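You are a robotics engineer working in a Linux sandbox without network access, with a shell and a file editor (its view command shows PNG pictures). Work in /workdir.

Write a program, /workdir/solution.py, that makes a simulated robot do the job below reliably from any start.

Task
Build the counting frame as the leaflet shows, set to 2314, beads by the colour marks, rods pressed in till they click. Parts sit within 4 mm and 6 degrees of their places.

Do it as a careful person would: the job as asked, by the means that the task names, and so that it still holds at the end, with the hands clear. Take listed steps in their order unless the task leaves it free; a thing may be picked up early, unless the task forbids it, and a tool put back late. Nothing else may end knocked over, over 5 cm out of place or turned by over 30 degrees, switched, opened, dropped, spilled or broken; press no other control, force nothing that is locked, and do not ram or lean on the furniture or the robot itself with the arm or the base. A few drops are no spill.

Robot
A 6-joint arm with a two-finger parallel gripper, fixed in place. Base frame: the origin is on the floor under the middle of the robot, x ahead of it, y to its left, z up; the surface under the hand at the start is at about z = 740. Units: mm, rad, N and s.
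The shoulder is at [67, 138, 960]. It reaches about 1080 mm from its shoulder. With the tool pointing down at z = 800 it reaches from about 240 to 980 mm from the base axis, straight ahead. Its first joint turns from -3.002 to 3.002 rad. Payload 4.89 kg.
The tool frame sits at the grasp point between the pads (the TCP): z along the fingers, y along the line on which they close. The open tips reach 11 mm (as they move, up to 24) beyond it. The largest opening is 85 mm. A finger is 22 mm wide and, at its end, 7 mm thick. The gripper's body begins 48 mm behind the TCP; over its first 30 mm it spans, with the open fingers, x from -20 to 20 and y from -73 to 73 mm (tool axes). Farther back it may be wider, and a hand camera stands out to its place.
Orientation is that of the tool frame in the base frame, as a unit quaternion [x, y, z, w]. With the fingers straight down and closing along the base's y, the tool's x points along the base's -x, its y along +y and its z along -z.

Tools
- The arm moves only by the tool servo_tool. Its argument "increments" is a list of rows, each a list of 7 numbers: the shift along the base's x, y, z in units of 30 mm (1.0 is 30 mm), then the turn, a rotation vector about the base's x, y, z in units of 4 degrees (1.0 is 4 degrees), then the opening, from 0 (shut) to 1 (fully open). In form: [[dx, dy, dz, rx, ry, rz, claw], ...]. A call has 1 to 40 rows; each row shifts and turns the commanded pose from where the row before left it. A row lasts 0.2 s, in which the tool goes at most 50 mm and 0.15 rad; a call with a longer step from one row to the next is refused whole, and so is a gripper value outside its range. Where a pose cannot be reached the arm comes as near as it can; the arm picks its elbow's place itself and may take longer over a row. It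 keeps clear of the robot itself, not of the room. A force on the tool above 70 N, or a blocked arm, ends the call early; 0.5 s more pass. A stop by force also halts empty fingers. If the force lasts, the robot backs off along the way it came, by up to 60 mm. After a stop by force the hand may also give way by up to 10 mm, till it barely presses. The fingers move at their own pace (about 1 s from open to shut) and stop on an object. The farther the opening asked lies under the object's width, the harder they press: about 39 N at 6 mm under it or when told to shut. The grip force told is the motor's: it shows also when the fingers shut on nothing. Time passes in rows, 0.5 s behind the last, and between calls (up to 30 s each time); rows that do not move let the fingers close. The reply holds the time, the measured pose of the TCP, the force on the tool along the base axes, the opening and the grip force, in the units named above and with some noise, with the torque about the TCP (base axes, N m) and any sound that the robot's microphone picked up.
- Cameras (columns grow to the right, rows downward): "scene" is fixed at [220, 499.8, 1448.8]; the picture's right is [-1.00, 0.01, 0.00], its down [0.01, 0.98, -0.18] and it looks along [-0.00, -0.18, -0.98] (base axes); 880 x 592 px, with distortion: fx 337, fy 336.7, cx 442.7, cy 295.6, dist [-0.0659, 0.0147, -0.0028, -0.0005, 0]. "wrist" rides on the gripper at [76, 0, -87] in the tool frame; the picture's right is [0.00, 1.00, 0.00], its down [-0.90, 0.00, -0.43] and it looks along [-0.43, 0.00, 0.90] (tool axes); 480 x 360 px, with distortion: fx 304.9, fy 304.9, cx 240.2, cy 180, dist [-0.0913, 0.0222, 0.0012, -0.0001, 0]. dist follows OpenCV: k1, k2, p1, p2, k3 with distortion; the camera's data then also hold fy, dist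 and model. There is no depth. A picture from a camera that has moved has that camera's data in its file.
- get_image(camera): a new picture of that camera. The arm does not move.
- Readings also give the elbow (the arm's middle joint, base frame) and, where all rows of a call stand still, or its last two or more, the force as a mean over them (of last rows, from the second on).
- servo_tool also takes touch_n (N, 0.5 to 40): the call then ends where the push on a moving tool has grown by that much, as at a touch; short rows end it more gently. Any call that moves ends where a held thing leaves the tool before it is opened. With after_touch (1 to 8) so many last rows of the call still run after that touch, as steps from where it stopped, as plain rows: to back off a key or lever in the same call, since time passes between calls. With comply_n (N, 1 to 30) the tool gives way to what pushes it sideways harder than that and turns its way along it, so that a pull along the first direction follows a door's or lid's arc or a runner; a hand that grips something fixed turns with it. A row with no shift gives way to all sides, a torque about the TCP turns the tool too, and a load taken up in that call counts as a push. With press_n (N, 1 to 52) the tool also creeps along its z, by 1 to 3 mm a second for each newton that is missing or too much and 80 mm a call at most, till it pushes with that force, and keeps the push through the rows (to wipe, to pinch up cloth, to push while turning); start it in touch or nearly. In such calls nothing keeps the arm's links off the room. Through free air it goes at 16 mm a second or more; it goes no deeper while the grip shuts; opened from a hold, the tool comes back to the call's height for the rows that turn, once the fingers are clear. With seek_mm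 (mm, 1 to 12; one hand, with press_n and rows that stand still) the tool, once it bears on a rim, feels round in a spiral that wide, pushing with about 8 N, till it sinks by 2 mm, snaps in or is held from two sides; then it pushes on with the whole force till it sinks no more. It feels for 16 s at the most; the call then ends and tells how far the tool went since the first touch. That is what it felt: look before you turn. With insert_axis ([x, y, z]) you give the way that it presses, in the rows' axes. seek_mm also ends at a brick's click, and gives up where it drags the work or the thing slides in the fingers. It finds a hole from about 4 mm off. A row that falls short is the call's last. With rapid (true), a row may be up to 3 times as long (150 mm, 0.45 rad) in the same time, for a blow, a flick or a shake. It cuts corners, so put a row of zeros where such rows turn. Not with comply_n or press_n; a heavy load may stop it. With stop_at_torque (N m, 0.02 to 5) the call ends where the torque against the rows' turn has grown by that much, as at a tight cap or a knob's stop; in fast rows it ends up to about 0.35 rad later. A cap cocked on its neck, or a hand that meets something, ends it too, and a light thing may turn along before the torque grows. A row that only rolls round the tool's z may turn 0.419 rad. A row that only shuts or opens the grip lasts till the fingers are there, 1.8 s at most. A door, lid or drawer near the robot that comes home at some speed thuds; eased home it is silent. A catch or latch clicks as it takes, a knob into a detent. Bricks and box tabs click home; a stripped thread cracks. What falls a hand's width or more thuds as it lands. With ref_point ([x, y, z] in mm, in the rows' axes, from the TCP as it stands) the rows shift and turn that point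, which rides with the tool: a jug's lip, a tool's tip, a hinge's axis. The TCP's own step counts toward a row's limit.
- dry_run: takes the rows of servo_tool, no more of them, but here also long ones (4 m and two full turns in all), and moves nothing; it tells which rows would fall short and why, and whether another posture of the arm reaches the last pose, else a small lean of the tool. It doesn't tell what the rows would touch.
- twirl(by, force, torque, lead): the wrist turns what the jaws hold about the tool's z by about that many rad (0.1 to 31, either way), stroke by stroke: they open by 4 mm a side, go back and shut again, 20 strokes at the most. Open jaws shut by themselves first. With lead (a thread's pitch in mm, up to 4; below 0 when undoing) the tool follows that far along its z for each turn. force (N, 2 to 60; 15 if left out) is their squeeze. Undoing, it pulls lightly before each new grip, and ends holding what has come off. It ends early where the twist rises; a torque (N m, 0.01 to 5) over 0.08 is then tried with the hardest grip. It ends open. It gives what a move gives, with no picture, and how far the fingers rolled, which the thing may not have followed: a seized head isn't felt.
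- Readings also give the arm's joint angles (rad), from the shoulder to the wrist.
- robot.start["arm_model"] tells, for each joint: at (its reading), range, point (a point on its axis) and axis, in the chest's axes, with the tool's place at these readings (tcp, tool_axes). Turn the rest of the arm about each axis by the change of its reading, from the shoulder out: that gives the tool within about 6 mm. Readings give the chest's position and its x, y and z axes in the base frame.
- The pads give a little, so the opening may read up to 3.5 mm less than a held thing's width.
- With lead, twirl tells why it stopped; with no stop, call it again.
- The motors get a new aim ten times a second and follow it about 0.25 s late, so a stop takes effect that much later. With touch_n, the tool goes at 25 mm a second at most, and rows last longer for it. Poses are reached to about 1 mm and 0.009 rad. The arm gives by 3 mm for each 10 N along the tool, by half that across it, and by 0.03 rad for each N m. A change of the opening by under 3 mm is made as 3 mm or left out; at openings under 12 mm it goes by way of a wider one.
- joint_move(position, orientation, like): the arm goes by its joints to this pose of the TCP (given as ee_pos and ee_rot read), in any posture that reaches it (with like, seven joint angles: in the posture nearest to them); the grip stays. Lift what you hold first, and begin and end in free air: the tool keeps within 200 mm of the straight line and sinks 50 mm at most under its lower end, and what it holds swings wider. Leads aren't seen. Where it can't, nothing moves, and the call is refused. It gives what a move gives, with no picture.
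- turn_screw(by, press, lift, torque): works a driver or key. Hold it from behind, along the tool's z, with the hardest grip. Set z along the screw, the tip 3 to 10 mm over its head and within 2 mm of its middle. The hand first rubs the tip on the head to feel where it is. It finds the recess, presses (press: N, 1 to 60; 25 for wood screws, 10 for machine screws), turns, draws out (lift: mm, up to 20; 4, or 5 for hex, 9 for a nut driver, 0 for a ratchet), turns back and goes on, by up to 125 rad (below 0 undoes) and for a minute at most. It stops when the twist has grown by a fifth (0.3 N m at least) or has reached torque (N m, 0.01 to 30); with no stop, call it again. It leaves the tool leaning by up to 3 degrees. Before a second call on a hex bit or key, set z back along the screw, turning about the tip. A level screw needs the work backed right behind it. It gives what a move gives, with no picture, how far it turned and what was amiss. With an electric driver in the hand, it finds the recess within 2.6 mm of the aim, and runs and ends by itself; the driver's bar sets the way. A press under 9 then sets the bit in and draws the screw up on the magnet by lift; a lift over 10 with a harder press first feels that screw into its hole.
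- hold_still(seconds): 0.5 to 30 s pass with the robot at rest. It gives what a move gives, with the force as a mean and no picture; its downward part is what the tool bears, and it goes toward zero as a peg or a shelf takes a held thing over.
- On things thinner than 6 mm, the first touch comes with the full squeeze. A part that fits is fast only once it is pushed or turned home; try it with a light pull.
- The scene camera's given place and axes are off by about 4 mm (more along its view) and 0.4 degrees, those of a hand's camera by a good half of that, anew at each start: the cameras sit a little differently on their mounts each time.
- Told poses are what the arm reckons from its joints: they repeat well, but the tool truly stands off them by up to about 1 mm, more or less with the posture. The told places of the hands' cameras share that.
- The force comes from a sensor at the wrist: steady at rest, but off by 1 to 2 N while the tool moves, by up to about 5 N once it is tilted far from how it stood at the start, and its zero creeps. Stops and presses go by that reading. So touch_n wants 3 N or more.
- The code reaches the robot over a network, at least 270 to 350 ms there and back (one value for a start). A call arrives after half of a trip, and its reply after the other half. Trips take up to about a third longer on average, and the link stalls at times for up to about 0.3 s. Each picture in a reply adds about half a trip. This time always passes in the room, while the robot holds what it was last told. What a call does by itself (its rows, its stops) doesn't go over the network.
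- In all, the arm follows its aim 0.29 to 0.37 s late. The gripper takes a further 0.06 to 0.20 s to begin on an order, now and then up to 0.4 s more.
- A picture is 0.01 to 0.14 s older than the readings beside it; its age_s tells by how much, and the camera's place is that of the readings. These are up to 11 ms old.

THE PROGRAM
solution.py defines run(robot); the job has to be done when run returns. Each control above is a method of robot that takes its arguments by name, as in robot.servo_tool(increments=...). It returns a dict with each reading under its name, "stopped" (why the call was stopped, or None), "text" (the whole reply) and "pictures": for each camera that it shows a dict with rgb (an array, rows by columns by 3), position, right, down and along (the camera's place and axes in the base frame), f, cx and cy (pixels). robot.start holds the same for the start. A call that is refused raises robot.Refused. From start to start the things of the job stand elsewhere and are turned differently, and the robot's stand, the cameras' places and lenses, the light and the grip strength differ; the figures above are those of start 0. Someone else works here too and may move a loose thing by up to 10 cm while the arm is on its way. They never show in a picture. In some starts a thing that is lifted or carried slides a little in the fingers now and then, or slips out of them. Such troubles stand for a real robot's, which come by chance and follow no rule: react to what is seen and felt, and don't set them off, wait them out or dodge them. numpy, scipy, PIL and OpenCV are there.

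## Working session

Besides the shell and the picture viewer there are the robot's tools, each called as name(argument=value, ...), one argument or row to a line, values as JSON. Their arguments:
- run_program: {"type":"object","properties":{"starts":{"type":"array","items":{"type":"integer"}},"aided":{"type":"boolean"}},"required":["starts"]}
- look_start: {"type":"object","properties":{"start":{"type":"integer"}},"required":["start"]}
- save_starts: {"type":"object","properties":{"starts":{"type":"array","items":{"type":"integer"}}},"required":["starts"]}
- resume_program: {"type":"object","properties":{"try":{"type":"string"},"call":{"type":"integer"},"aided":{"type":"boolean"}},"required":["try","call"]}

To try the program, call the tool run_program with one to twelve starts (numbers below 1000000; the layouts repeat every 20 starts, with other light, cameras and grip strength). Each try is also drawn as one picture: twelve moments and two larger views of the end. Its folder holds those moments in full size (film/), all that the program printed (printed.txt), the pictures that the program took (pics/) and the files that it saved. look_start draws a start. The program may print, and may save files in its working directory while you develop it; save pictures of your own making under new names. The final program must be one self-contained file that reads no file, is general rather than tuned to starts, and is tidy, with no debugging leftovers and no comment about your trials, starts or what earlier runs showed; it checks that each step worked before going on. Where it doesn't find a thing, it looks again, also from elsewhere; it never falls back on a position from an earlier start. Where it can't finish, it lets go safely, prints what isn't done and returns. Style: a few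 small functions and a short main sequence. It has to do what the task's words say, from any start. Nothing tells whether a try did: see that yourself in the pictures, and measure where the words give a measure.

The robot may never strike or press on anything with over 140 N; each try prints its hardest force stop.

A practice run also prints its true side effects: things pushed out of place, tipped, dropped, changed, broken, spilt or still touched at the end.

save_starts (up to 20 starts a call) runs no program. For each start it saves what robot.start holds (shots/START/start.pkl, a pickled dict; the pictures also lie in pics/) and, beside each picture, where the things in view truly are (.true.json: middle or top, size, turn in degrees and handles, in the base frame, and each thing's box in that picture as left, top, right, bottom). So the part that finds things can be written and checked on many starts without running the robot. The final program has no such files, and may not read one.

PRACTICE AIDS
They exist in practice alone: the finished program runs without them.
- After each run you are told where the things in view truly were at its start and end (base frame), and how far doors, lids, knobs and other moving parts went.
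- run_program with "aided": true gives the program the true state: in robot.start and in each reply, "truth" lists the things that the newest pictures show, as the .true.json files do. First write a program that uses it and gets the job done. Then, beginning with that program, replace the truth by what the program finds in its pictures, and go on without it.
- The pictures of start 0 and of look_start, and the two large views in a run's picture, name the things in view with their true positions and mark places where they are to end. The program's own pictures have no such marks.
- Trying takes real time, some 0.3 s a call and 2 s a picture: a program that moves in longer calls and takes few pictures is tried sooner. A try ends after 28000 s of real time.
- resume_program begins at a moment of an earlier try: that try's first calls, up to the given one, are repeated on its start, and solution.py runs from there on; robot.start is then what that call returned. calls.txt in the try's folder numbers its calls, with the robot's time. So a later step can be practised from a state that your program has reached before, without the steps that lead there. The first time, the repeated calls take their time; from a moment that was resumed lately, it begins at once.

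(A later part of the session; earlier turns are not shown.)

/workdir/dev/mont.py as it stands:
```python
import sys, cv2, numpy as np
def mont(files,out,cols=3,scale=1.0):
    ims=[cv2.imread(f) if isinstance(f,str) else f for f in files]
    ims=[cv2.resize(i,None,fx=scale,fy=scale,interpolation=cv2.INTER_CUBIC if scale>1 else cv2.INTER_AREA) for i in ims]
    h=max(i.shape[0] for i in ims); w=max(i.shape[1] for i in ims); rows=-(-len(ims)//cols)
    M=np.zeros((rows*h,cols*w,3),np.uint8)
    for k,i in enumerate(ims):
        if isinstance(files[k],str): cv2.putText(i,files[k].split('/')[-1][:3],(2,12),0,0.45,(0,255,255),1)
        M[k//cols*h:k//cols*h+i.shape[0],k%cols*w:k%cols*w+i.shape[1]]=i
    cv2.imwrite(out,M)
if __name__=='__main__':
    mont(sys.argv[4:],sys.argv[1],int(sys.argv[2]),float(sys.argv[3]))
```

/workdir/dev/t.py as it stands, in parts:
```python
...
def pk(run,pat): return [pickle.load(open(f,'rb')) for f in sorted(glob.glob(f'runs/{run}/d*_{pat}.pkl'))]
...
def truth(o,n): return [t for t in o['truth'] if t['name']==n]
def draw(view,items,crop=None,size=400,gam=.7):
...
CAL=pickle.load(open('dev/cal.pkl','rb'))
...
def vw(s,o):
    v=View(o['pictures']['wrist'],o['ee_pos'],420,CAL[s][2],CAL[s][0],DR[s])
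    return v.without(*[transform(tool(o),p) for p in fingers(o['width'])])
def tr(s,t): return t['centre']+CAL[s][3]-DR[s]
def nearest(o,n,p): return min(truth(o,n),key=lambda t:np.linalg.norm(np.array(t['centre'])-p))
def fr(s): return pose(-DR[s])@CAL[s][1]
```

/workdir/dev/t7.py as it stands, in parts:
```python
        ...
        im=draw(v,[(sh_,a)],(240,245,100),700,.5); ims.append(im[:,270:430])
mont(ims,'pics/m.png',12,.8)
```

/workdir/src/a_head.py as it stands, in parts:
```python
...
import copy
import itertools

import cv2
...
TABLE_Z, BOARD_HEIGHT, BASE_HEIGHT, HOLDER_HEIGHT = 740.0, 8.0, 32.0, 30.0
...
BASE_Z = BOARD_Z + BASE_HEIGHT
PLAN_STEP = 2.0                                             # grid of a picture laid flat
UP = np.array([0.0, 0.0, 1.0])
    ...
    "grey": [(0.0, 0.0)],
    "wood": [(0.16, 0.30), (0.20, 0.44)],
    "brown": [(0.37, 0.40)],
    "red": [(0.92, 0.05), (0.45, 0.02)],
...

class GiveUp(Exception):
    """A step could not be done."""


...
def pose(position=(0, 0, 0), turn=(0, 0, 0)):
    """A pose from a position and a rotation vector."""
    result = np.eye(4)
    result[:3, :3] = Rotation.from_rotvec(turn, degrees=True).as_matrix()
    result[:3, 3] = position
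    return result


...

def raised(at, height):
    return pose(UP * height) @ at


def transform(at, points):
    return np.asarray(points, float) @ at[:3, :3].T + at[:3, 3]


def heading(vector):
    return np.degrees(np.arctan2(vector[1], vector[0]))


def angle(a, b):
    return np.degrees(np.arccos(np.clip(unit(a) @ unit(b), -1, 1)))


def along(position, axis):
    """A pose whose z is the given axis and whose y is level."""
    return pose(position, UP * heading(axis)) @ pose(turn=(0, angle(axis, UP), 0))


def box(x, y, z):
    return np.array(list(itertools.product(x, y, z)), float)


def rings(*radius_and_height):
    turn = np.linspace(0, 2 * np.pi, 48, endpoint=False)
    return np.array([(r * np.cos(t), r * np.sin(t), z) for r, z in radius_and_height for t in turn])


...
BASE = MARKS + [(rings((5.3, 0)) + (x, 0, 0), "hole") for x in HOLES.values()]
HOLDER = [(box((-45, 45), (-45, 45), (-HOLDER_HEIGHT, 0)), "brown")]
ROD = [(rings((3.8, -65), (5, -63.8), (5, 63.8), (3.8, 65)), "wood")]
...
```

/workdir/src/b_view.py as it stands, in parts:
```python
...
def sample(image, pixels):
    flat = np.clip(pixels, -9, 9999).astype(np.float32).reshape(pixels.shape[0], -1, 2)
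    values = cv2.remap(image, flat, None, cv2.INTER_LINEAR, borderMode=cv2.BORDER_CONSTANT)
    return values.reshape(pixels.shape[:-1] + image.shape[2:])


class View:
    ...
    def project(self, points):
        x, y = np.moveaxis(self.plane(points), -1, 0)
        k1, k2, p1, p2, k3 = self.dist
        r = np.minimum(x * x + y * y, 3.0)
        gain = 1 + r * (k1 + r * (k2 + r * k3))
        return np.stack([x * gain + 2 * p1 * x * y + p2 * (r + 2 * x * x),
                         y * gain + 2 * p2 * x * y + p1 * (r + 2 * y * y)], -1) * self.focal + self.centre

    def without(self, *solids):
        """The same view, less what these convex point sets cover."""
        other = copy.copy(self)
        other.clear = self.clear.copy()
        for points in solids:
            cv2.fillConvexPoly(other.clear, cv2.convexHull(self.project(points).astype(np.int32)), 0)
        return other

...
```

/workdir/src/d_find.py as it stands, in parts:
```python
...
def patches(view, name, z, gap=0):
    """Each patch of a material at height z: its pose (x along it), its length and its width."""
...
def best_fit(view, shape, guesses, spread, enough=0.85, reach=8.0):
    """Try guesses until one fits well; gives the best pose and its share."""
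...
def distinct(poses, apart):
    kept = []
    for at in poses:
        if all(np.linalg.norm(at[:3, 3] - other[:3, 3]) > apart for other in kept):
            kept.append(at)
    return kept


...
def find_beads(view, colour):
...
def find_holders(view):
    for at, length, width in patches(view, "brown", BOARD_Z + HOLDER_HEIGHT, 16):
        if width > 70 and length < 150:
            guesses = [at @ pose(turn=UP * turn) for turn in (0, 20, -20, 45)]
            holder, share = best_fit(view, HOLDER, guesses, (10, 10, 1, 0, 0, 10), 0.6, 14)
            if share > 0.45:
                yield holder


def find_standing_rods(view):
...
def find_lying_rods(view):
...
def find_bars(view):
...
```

```bash
cd /workdir && cat > dev/t9.py <<'E'
exec(open('dev/t.py').read())
def cmp(s,o,name,found,v,tol=8):
    T=[tr(s,t) for t in truth(o,name)]
    vis=[p for p in T if sample(v.clear,v.project(transform(pose(p),rings((19,0))))).min()>.9]
    fp=[a[:3,3].round() for a in found if not any(np.linalg.norm((a[:3,3]-p)[:2])<tol for p in T)]
    fn=[p.round() for p in vis if not any(np.linalg.norm((a[:3,3]-p)[:2])<tol for a in found)]
    err=[min(((a[:3,3]-p) for p in T),key=np.linalg.norm) for a in found if T]
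    return f"{len(found)} "+(f"FP{fp} " if fp else '')+(f"FN{fn} " if fn else '')+(f"e{np.abs(err).max(0).round(1)}" if err and not fp else '')
for s in CAL:
    for tag in ('survey','beadfar','holder','barfar'):
      for k,o in enumerate(pk(f'007_start{s}',tag)):
        if tag=='beadfar' and k%3: continue
        t=time.time(); v=vw(s,o); F=fr(s)
        vb=v.without(*[transform(F,m) for m,_ in MARKS])
        out=[]
        if tag in('survey','beadfar'): out+=['beads',cmp(s,o,'counting bead',[b for c in BEADS for b in find_beads(vb,c)],v)]
        if tag in('survey','holder'): out+=['rods',cmp(s,o,'wooden rod',find_standing_rods(v),v)]
        v2=v.without(transform(F,box((-137,137),(-49,49),(-32,0))))
        if tag in('survey','barfar'): out+=['bar',cmp(s,o,'top bar',find_bars(v2),v)]
        l=find_lying_rods(v2)
        if l: out+=['lying',cmp(s,o,'wooden rod',l,v)]
        print(s,tag,k,*out,round(time.time()-t,1))
E
python3 dev/t9.py | sed 's/array//g'
```

```text
0 survey 0 beads 4 e[ 2.8  2.5 12.1] rods 0 FN[([274., 721., 821.]), ([311., 758., 821.]), ([311., 685., 821.]), ([348., 721., 821.])]  bar 1 FP[([341., 437., 751.])] FN[([353., 424., 757.])]  0.5
0 survey 1 beads 10 FP[([491., 282., 740.]), ([765., 302., 757.]), ([700., 838., 772.])] FN[([484., 286., 757.])]  rods 1 FP[([310., 705., 822.])] FN[([274., 721., 821.]), ([311., 758., 821.]), ([311., 685., 821.])]  bar 1 e[1.1 1.  2.1] 0.6
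0 survey 2 beads 6 e[4.8 3.1 8.5] rods 0  bar 1 FP[([371., 412., 745.])] FN[([353., 424., 757.])]  0.2
0 beadfar 0 beads 8 FP[([838., 524., 755.]), ([902., 465., 759.])]  0.3
0 beadfar 3 beads 3 FN[([471., 498., 789.])] e[2.6 4.  8.1] 0.2
0 beadfar 6 beads 6 FP[([487., 498., 776.]), ([106., 712., 762.])] FN[([471., 498., 789.])]  0.3
0 beadfar 9 beads 3 FP[([395., 585., 779.]), ([451., 545., 770.])] FN[([384., 585., 789.])]  0.5
0 holder 0 rods 0 FN[([274., 721., 821.]), ([311., 758., 821.]), ([311., 685., 821.]), ([348., 721., 821.])]  0.1
0 holder 1 rods 0 FN[([383., 586., 825.]), ([311., 758., 821.]), ([311., 685., 821.]), ([348., 721., 821.])]  0.1
0 holder 2 rods 0 FN[([383., 586., 825.]), ([427., 542., 825.]), ([311., 685., 821.]), ([348., 721., 821.])]  0.1
0 holder 3 rods 0 FN[([383., 586., 825.]), ([348., 721., 821.])]  0.1
0 barfar 0 bar 1 e[0.  0.4 0.2] 0.1
6 survey 0 beads 5 FP[([658., 796., 767.])]  rods 0 FN[([380., 686., 822.]), ([417., 723., 822.]), ([417., 649., 822.]), ([454., 686., 822.])]  bar 1 FP[([450., 400., 752.])] FN[([460., 389., 758.])]  0.5
6 survey 1 beads 11 FP[([807., 802., 773.])]  rods 1 FP[([416., 670., 822.])] FN[([380., 686., 822.]), ([417., 723., 822.]), ([417., 649., 822.])]  bar 1 e[0.2 0.3 2.2] 0.7
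6 survey 2 beads 6 e[4.2 3.  9.4] rods 0  bar 1 FP[([476., 377., 746.])] FN[([460., 389., 758.])]  0.2
6 beadfar 0 beads 3 e[1.8 0.9 8.1] 0.2
6 beadfar 3 beads 7 FP[([564., 495., 753.]), ([325., 501., 762.])]  lying 1 FP[([638., 541., 752.])] FN[([653., 532., 767.]), ([691., 491., 767.])]  0.2
6 beadfar 6 beads 5 e[4.1 3.8 6.2] 0.3
6 beadfar 9 beads 2 FP[([203., 678., 742.])]  0.2
6 holder 0 rods 0 FN[([380., 686., 822.]), ([417., 723., 822.]), ([417., 649., 822.]), ([454., 686., 822.])]  0.1
6 holder 1 rods 0 FN[([491., 549., 827.]), ([420., 722., 822.]), ([419., 649., 822.]), ([456., 686., 822.])]  0.2
6 holder 2 rods 0 FN[([491., 549., 827.]), ([535., 505., 826.]), ([419., 649., 822.]), ([456., 686., 822.])]  0.1
6 holder 3 rods 0 FN[([492., 549., 827.]), ([652., 532., 767.]), ([457., 686., 822.])]  lying 1 FP[([662., 521., 752.])] FN[([492., 549., 827.]), ([652., 532., 767.]), ([457., 686., 822.])]  0.2
6 barfar 0 bar 1 e[ 7.3  0.2 21.9] 0.1
9 survey 0 beads 5 FP[([726., 794., 766.])]  rods 0 FN[([451., 687., 821.]), ([488., 724., 821.]), ([488., 650., 821.]), ([525., 687., 821.])]  bar 1 FP[([519., 400., 751.])] FN[([530., 390., 757.])]  0.5
9 survey 1 beads 10 FP[([877., 800., 772.])]  rods 1 FP[([488., 669., 822.])] FN[([451., 687., 821.]), ([488., 724., 821.]), ([488., 650., 821.])]  bar 1 e[0.9 0.3 1.6] 0.6
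9 survey 2 beads 6 e[4.7 2.8 8.7] rods 0  bar 1 FP[([550., 376., 745.])] FN[([530., 390., 757.])]  0.2
9 beadfar 0 beads 6 e[1.9 4.2 4.5] 0.2
9 beadfar 3 beads 4 e[2.4 1.5 5.8] 0.3
9 beadfar 6 beads 6 FP[([283., 691., 745.])]  0.3
9 beadfar 9 beads 1 e[1.6 0.1 4.8] 0.2
9 holder 0 rods 0 FN[([451., 687., 821.]), ([488., 724., 821.]), ([488., 650., 821.]), ([525., 687., 821.])]  0.1
9 holder 1 rods 0 FN[([562., 549., 826.]), ([490., 723., 821.]), ([489., 649., 821.]), ([526., 686., 821.])]  0.1
9 holder 2 rods 0 FN[([562., 549., 826.]), ([606., 505., 825.]), ([490., 649., 821.]), ([526., 686., 821.])]  0.1
9 holder 3 rods 0 FN[([562., 548., 826.]), ([527., 686., 821.])]  0.1
9 barfar 0 bar 1 e[0.4 0.4 0.5] lying 1 FP[([844., 465., 754.])] FN[([650., 461., 825.])]  0.1
10 survey 0 beads 4 e[1.4 3.3 8. ] rods 0 FN[([417., 791., 821.]), ([453., 828., 821.]), ([453., 754., 821.]), ([490., 791., 821.])]  bar 1 FP[([484., 507., 750.])] FN[([496., 494., 757.])]  0.5
10 survey 1 beads 11 FP[([841., 906., 772.])]  rods 0 FN[([417., 791., 821.]), ([453., 828., 821.]), ([453., 754., 821.])]  bar 1 e[0.3 1.  1.8] 0.6
10 survey 2 beads 8 FP[([1058.,  725.,  761.]), ([946., 573., 762.])]  rods 0  bar 1 FP[([511., 483., 745.])] FN[([496., 494., 757.])]  0.3
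10 beadfar 0 beads 5 e[2.  2.7 4.8] 0.3
10 beadfar 3 beads 3 FP[([1096.,  717.,  759.])]  0.3
10 beadfar 6 beads 7 FP[([591., 617., 768.]), ([623., 571., 780.]), ([252., 785., 762.])] FN[([613., 570., 789.])]  0.3
10 beadfar 9 beads 2 FP[([551., 661., 767.])]  0.6
10 holder 0 rods 0 FN[([417., 791., 821.]), ([453., 828., 821.]), ([453., 754., 821.]), ([490., 791., 821.])]  0.1
10 holder 1 rods 0 FN[([526., 655., 825.]), ([454., 827., 821.]), ([455., 754., 821.]), ([491., 791., 821.])]  0.1
10 holder 2 rods 0 FN[([526., 655., 825.]), ([569., 612., 825.]), ([455., 754., 821.]), ([491., 791., 821.])]  0.1
10 holder 3 rods 0 FN[([526., 655., 825.]), ([492., 791., 821.])]  0.1
10 barfar 0 bar 1 e[0.3 0.3 0. ] 0.1
15 survey 0 beads 4 e[ 2.4  3.1 11. ] rods 0 FN[([345., 652., 821.]), ([382., 688., 821.]), ([382., 615., 821.]), ([419., 652., 821.])]  bar 1 FP[([411., 367., 751.])] FN[([424., 355., 757.])]  0.5
15 survey 1 beads 10 FP[([774., 766., 772.])]  rods 1 FP[([383., 635., 822.])] FN[([345., 652., 821.]), ([382., 688., 821.]), ([382., 615., 821.])]  bar 1 e[1.1 0.4 2.3] 0.7
15 survey 2 beads 6 e[ 4.9  2.5 10.5] rods 0  bar 1 FP[([443., 343., 746.])] FN[([424., 355., 757.])]  0.3
15 beadfar 0 beads 6 FP[([885., 387., 758.])]  0.2
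15 beadfar 3 beads 4 e[ 4.   6.1 11.2] lying 1 FP[([655., 464., 751.])] FN[([653., 454., 767.])]  0.2
15 beadfar 6 beads 7 FP[([231., 862., 761.]), ([571., 424., 766.]), ([178., 651., 753.])]  0.4
15 beadfar 9 beads 2 FP[([535., 453., 767.])]  0.6
15 holder 0 rods 0 FN[([345., 652., 821.]), ([382., 688., 821.]), ([382., 615., 821.])]  0.1
15 holder 1 rods 0 FN[([455., 516., 825.]), ([384., 688., 821.]), ([384., 615., 821.]), ([420., 652., 821.])]  0.1
15 holder 2 rods 0 FN[([457., 514., 825.]), ([501., 471., 826.]), ([386., 614., 821.]), ([422., 651., 821.])]  0.1
15 holder 3 rods 0 FN[([457., 514., 825.]), ([422., 651., 821.])]  0.1
15 barfar 0 bar 1 e[0.  0.6 0.2] 0.1
17 survey 0 beads 4 e[2.  2.3 8.3] rods 1 FP[([354., 591., 822.])] FN[([344., 581., 822.]), ([381., 618., 822.]), ([381., 544., 822.]), ([417., 581., 822.])]  bar 1 FP[([414., 294., 751.])] FN[([423., 284., 758.])]  0.5
17 survey 1 beads 13 FP[([773., 698., 771.]), ([784., 710., 760.]), ([293., 688., 752.])]  rods 0 FN[([344., 581., 822.]), ([381., 618., 822.]), ([381., 544., 822.])]  bar 1 e[1.1 0.4 2.2] 0.6
17 survey 2 beads 6 e[2.8 2.3 5.7] rods 0  bar 1 FP[([442., 270., 747.])] FN[([423., 284., 758.])]  0.3
17 beadfar 0 beads 3 FP[([901., 385., 755.])]  0.2
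17 beadfar 3 beads 3 FP[([922., 371., 758.])] FN[([541., 357., 790.])]  0.4
17 beadfar 6 beads 4 FN[([541., 357., 790.])] e[1.9 1.7 3.4] 0.3
17 beadfar 9 beads 3 FP[([551., 389., 761.]), ([529., 388., 776.])]  0.5
17 holder 0 rods 0 FN[([344., 581., 822.]), ([381., 618., 822.]), ([381., 544., 822.]), ([417., 581., 822.])]  0.1
17 holder 1 rods 0 FN[([453., 445., 826.]), ([381., 618., 822.]), ([381., 544., 822.]), ([417., 581., 822.])]  0.1
17 holder 2 rods 0 FN[([453., 445., 826.]), ([497., 401., 826.]), ([381., 544., 822.]), ([418., 581., 822.])]  0.1
17 holder 3 rods 0 FN[([453., 445., 826.]), ([418., 581., 822.])]  0.1
17 barfar 0 bar 1 e[0.6 0.4 0.1] 0.1
```

```bash
cd /workdir && cat > dev/t10.py <<'E'
exec(open('dev/t.py').read())
ims=[]
for s,tag,k in ((0,'holder',0),(6,'holder',0),(9,'survey',0),(10,'holder',1),(15,'holder',0),(17,'holder',2)):
    o=pk(f'007_start{s}',tag)[k]; v=vw(s,o)
    t=truth(o,'rod holder'); H=fr(s)@pose((-240,45,-2))
    print([(a[:3,3].round(),round(l),round(w)) for a,l,w in patches(v,'brown',778,16) if l>40])
    a,sh=fit(v,HOLDER,H,(10,10,1,0,0,10),14); print(a[:3,3]-H[:3,3],sh)
    q=v.project(H[:3,3]); ims.append(draw(v,[(HOLDER,a)],(q[0],q[1],80),260))
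    v.rgb=np.dstack([v.like['brown'],v.like['wood'],v.like['grey']]); ims.append(draw(v,[],(q[0],q[1],80),260))
mont(ims,'pics/m.png',6,1)
E
python3 dev/t10.py| sed 's/array//g'
```

```text
[]
[-3.7  -3.74 -0.23] 0.1411764705882353
[(([420., 689., 778.]), 84, 76), (([467., 526., 778.]), 53, 19)]
[-0.06  0.   -0.44] 0.3473053892215569
[(([243., 804., 778.]), 46, 6), (([241., 750., 778.]), 50, 6), (([486., 685., 778.]), 84, 83), (([541., 529., 778.]), 54, 19)]
[8.64 8.34 0.13] 0.38461538461538464
[(([ 681., 1106.,  778.]), 47, 27)]
[-2.83 -4.23 -0.02] 0.11602209944751381
[]
[-6.34 -5.89 -0.04] 0.06432748538011696
[(([379., 611., 778.]), 42, 37)]
[ 0.2  -0.09 -0.14] 0.25443786982248523
```

View /workdir/pics/m.png

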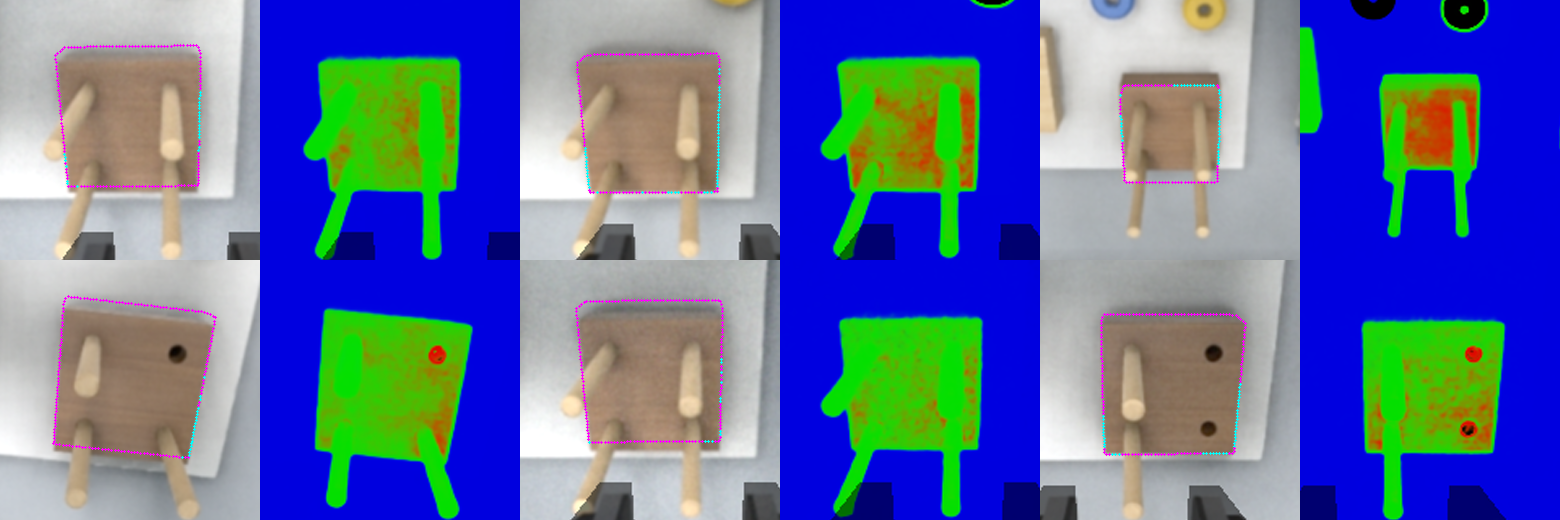

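```bash
cd /workdir && cat > dev/t11.py <<'E'
exec(open('dev/t.py').read())
def ab(v,P):
    px=v.project(P); ok=sample(v.clear,px)>.9
    if ok.sum()==0: return np.full(3,np.nan)
    c=np.log(sample(v.rgb,px)[ok]+.015); return np.median(np.c_[c[:,0]-c[:,1],c[:,1]-c[:,2],np.exp(c[:,1])],0)
for s in CAL:
  for tag,k in (('survey',0),('holder',0),('rodlook',1),('rodlook',2)):
    o=pk(f'007_start{s}',tag)[k]; v=vw(s,o)
    H=fr(s)@pose((-240,45,-2)); r=tr(s,nearest(o,'wooden rod',o['ee_pos']))
    print(s,tag,'top',ab(v,transform(H,box((-8,0,8),(-40,-20,0,20),(0,)))),'front',ab(v,transform(H,box((-8,0,8),(-45,),(-15,)))),'rod',*[ab(v,r+box((0,),(0,),(z-4,z,z+4))) for z in (-35,0,45)],'cap',ab(v,r+box((0,1),(0,1),(65,))),'base',ab(v,transform(fr(s),box((-120,-110),(-10,10,30),(0,)))))
E
python3 dev/t11.py
```

```text
0 survey top [0.31 0.32 0.5 ] front [0.23 0.23 0.43] rod [0.2  0.31 0.58] [0.18 0.29 0.7 ] [0.18 0.29 0.72] cap [0.15 0.27 0.99] base [0.15 0.27 1.  ]
0 holder top [0.27 0.27 0.48] front [0.13 0.11 0.53] rod [0.18 0.27 0.76] [0.17 0.29 0.81] [0.18 0.3  0.79] cap [0.16 0.29 0.92] base [0.15 0.26 0.79]
0 rodlook top [0.27 0.28 0.49] front [0.09 0.08 0.65] rod [0.2  0.32 0.7 ] [0.19 0.31 0.79] [0.2  0.33 0.8 ] cap [0.16 0.27 0.73] base [0.14 0.27 0.71]
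0 rodlook top [0.29 0.29 0.46] front [0.15 0.14 0.48] rod [0.18 0.3  0.66] [0.18 0.29 0.72] [0.2  0.32 0.73] cap [0.16 0.29 0.66] base [0.15 0.27 0.71]
6 survey top [0.31 0.34 0.5 ] front [0.22 0.24 0.4 ] rod [0.2  0.34 0.58] [0.18 0.32 0.67] [0.18 0.33 0.66] cap [0.15 0.27 0.97] base [0.15 0.3  0.93]
6 holder top [0.29 0.3  0.47] front [0.13 0.14 0.5 ] rod [0.17 0.3  0.72] [0.18 0.31 0.74] [0.19 0.34 0.77] cap [0.17 0.32 0.88] base [0.16 0.29 0.82]
6 rodlook top [0.29 0.33 0.47] front [0.02 0.03 0.65] rod [0.2  0.35 0.65] [0.2  0.34 0.73] [0.2  0.37 0.72] cap [0.17 0.33 0.65] base [0.15 0.29 0.77]
6 rodlook top [0.29 0.32 0.44] front [0.11 0.13 0.41] rod [0.18 0.31 0.65] [0.18 0.31 0.72] [0.19 0.33 0.7 ] cap [0.16 0.31 0.61] base [0.16 0.29 0.87]
9 survey top [0.3  0.33 0.48] front [0.23 0.25 0.38] rod [0.19 0.35 0.57] [0.19 0.32 0.63] [0.18 0.34 0.63] cap [0.14 0.27 0.93] base [0.15 0.3  0.92]
9 holder top [0.27 0.29 0.48] front [0.16 0.16 0.44] rod [0.17 0.29 0.64] [0.18 0.32 0.65] [0.18 0.34 0.66] cap [0.16 0.31 0.86] base [0.16 0.29 0.86]
9 rodlook top [0.29 0.32 0.46] front [0.11 0.11 0.59] rod [0.2  0.36 0.6 ] [0.2  0.36 0.68] [0.2  0.38 0.68] cap [0.16 0.32 0.62] base [0.15 0.3  0.77]
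9 rodlook top [0.29 0.33 0.43] front [0.16 0.17 0.44] rod [0.2  0.33 0.64] [0.18 0.33 0.67] [0.19 0.35 0.66] cap [0.16 0.31 0.58] base [0.16 0.29 0.89]
10 survey top [0.31 0.3  0.49] front [0.22 0.22 0.39] rod [0.22 0.32 0.51] [0.19 0.29 0.63] [0.18 0.31 0.65] cap [0.16 0.27 0.96] base [0.16 0.27 0.93]
10 holder top [0.27 0.25 0.49] front [0.12 0.11 0.5 ] rod [0.18 0.28 0.63] [0.18 0.29 0.67] [0.19 0.31 0.68] cap [0.15 0.29 0.88] base [0.15 0.27 0.8 ]
10 rodlook top [0.27 0.27 0.45] front [0.1  0.08 0.65] rod [0.2  0.34 0.51] [0.19 0.32 0.64] [0.18 0.32 0.66] cap [0.16 0.29 0.78] base [0.15 0.28 0.68]
10 rodlook top [0.28 0.29 0.41] front [0.15 0.13 0.44] rod [0.19 0.3  0.61] [0.18 0.3  0.64] [0.18 0.31 0.63] cap [0.15 0.28 0.52] base [0.16 0.28 0.85]
15 survey top [0.3  0.31 0.49] front [0.22 0.23 0.41] rod [0.19 0.32 0.55] [0.18 0.3  0.67] [0.18 0.32 0.68] cap [0.14 0.27 0.97] base [0.16 0.28 0.91]
15 holder top [0.26 0.25 0.49] front [0.12 0.11 0.45] rod [0.18 0.25 0.69] [0.16 0.29 0.79] [0.18 0.32 0.8 ] cap [0.16 0.28 0.9 ] base [0.15 0.27 0.8 ]
15 rodlook top [0.25 0.28 0.43] front [0.08 0.09 0.52] rod [0.18 0.3  0.65] [0.17 0.32 0.81] [0.18 0.34 0.8 ] cap [0.15 0.28 0.71] base [0.14 0.28 0.77]
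15 rodlook top [0.28 0.28 0.41] front [0.08 0.1  0.38] rod [0.16 0.28 0.62] [0.16 0.3  0.7 ] [0.18 0.33 0.72] cap [0.15 0.28 0.66] base [0.15 0.27 0.82]
17 survey top [0.31 0.33 0.49] front [0.23 0.25 0.39] rod [0.19 0.31 0.59] [0.18 0.31 0.7 ] [0.2  0.34 0.67] cap [0.14 0.27 1.  ] base [0.16 0.29 0.89]
17 holder top [0.27 0.25 0.44] front [0.07 0.07 0.43] rod [0.16 0.28 0.6 ] [0.17 0.27 0.67] [0.18 0.33 0.68] cap [0.16 0.3  0.9 ] base [0.16 0.28 0.86]
17 rodlook top [0.26 0.27 0.42] front [0.11 0.11 0.53] rod [0.18 0.33 0.55] [0.19 0.33 0.67] [0.2  0.36 0.73] cap [0.17 0.3  0.66] base [0.16 0.28 0.87]
17 rodlook top [0.25 0.27 0.4 ] front [0.11 0.08 0.39] rod [0.17 0.3  0.54] [0.16 0.31 0.62] [0.18 0.33 0.65] cap [0.15 0.3  0.57] base [0.16 0.28 0.84]
```

```bash
cd /workdir && python3 - <<'E'
s=open('src/a_head.py').read()
s=s.replace('"wood": [(0.16, 0.30), (0.20, 0.44)]','"wood": [(0.16, 0.29), (0.19, 0.36), (0.21, 0.46)]').replace('"brown": [(0.37, 0.40)]','"brown": [(0.27, 0.26), (0.33, 0.35)]')
s=s.replace('HOLDER = [(box((-45, 45), (-45, 45), (-HOLDER_HEIGHT, 0)), "brown")]','HOLDER = [(box((-45, 45), (-45, 45), (0,)), "brown")]')
open('src/a_head.py','w').write(s)
E
python3 dev/t10.py| sed 's/array//g'
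```

```text
[(([310., 721., 778.]), 90, 88), (([360., 561., 778.]), 54, 22)]
[-0.49 -0.49 -0.25] 0.8614457831325302
[(([416., 685., 778.]), 91, 90), (([467., 525., 778.]), 54, 22)]
[-0.26 -0.11 -0.08] 0.8727272727272727
[(([244., 797., 778.]), 48, 18), (([240., 753., 778.]), 52, 12), (([483., 681., 778.]), 100, 88), (([537., 526., 778.]), 56, 23)]
[-10.11 -10.25  -0.21] 0.6754385964912281
[(([ 681., 1105.,  778.]), 49, 29), (([453., 791., 778.]), 88, 88), (([503., 633., 778.]), 54, 18)]
[ 0.44 -0.86  0.07] 0.9213483146067416
[(([381., 650., 778.]), 90, 90), (([430., 491., 778.]), 56, 23)]
[-1.46 -0.67 -0.49] 0.8622754491017964
[(([381., 580., 778.]), 90, 90), (([431., 420., 778.]), 56, 22)]
[ 0.16  0.02 -0.25] 0.9698795180722891
```

View /workdir/pics/m.png

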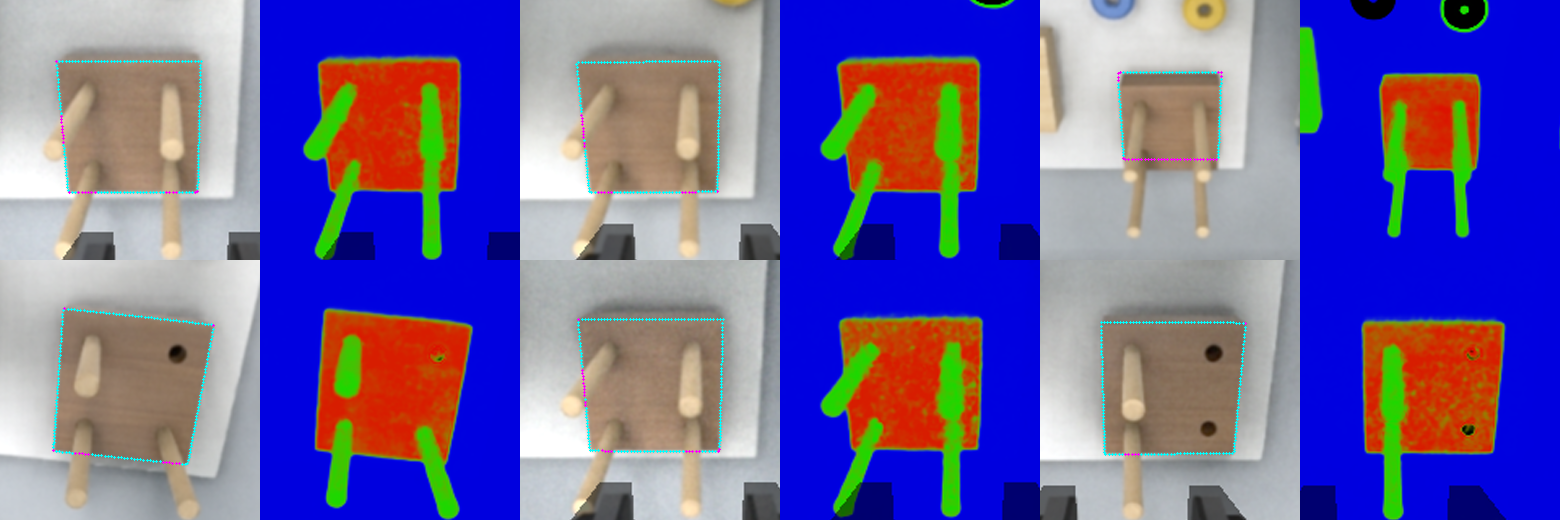

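```bash
cd /workdir && python3 - <<'E'
s=open('src/a_head.py').read()
s=s.replace('''class GiveUp(Exception):
    """A step could not be done."""
''','''class Retry(Exception):
    """An attempt failed, and another may succeed."""


class GiveUp(Exception):
    """A step could not be done."""
''')
s=s.replace('HOLDER = [(box((-45, 45), (-45, 45), (0,)), "brown")]','HOLDER = [(box((-45, 45), (-45, 45), (-HOLDER_HEIGHT, 0)), "brown")]\nHOLDER_TOP = [(box((-45, 45), (-45, 45), (0,)), "brown")]')
s=s.replace('''def raised(at, height):''','''def inverse(at):
    return np.linalg.inv(at)


def distance(a, b):
    return np.linalg.norm(a[:3, 3] - b[:3, 3])


def raised(at, height):''')
s=s.replace('''def along(position, axis):
    """A pose whose z is the given axis and whose y is level."""
    return pose(position, UP * heading(axis)) @ pose(turn=(0, angle(axis, UP), 0))
''','''def wrapped(degrees):
    return (degrees + 180) % 360 - 180
''')
s=s.replace('import itertools','import itertools\nimport re')
s=s.replace('PLAN_STEP =','ATTEMPTS = 8\nPLAN_STEP =')
open('src/a_head.py','w').write(s)
s=open('src/d_find.py').read()
s=s.replace('np.linalg.norm(at[:3, 3] - other[:3, 3]) > apart','distance(at, other) > apart')
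s=s.replace('''            holder, share = best_fit(view, HOLDER, guesses, (10, 10, 1, 0, 0, 10), 0.6, 14)
            if share > 0.45:
                yield holder
''','''            holder, share = max((best_fit(view, shape, guesses, (10, 10, 1, 0, 0, 10), 0.7, 14)
                                 for shape in (HOLDER_TOP, HOLDER)), key=lambda result: result[1])
            if share > 0.5:
                yield holder
''')
open('src/d_find.py','w').write(s)
E
python3 dev/t9.py | sed 's/array//g' | grep -E "holder|survey 0" | sed 's/beads.*rods/rods/; s/bar.*//' | cut -c1-150
```

```text
0 survey 0 rods 4 e[0.5 1.2 0.6] 
0 holder 0 rods 4 e[0.5 0.6 0.3] 0.2
0 holder 1 rods 3 FN[([383., 586., 825.])] e[0.4 0.6 0.5] 0.2
0 holder 2 rods 2 FN[([383., 586., 825.]), ([427., 542., 825.])] e[0.2 0.3 0.4] 0.2
0 holder 3 rods 1 FN[([383., 586., 825.])] e[0.3 0.6 0.5] 0.1
6 survey 0 rods 4 e[0.8 0.4 1.3] 
6 holder 0 rods 4 e[0.5 1.1 0.4] 0.2
6 holder 1 rods 3 FN[([491., 549., 827.])] e[0.9 1.2 0.4] 0.2
6 holder 2 rods 2 FN[([491., 549., 827.]), ([535., 505., 826.])] e[1.  1.1 0.6] 0.1
6 holder 3 rods 1 FN[([492., 549., 827.]), ([652., 532., 767.])] e[0.1 0.7 1.7] lying 1 FP[([662., 521., 752.])] FN[([492., 549., 827.]), ([652., 532.
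9 survey 0 rods 4 e[0.9 1.6 0.4] 
9 holder 0 rods 4 e[0.7 1.  0.5] 0.3
9 holder 1 rods 3 FN[([562., 549., 826.])] e[1.  0.7 1.3] 0.2
9 holder 2 rods 2 FN[([562., 549., 826.]), ([606., 505., 825.])] e[0.6 1.  0.6] 0.2
9 holder 3 rods 1 FN[([562., 548., 826.])] e[0.6 0.4 1.3] 0.1
10 survey 0 rods 4 e[1.4 0.5 0.3] 
10 holder 0 rods 4 e[0.6 1.  0.2] 0.2
10 holder 1 rods 3 FN[([526., 655., 825.])] e[0.8 0.5 0.1] 0.2
10 holder 2 rods 2 FN[([526., 655., 825.]), ([569., 612., 825.])] e[0.5 0.4 0.4] lying 1 FP[([502., 802., 763.])] FN[([526., 655., 825.]), ([569., 612
10 holder 3 rods 1 FN[([526., 655., 825.])] e[0.2 0.2 0.1] 0.1
15 survey 0 rods 4 e[1.  1.  0.3] 
15 holder 0 rods 4 e[0.5 0.9 0.8] 0.3
15 holder 1 rods 3 FN[([455., 516., 825.])] e[0.5 0.8 1.3] 0.2
15 holder 2 rods 2 FN[([457., 514., 825.]), ([501., 471., 826.])] e[0.6 0.6 0.7] 0.2
15 holder 3 rods 1 FN[([457., 514., 825.])] e[0.4 0.4 0.7] 0.1
17 survey 0 rods 4 e[1.1 0.5 0.8] 
17 holder 0 rods 4 e[1.  0.5 0.8] 0.2
17 holder 1 rods 3 FN[([453., 445., 826.])] e[1.1 0.7 1.1] 0.2
17 holder 2 rods 2 FN[([453., 445., 826.]), ([497., 401., 826.])] e[0.3 0.6 0.7] 0.1
17 holder 3 rods 1 FN[([453., 445., 826.])] e[0.3 0.2 0.7] 0.1
```

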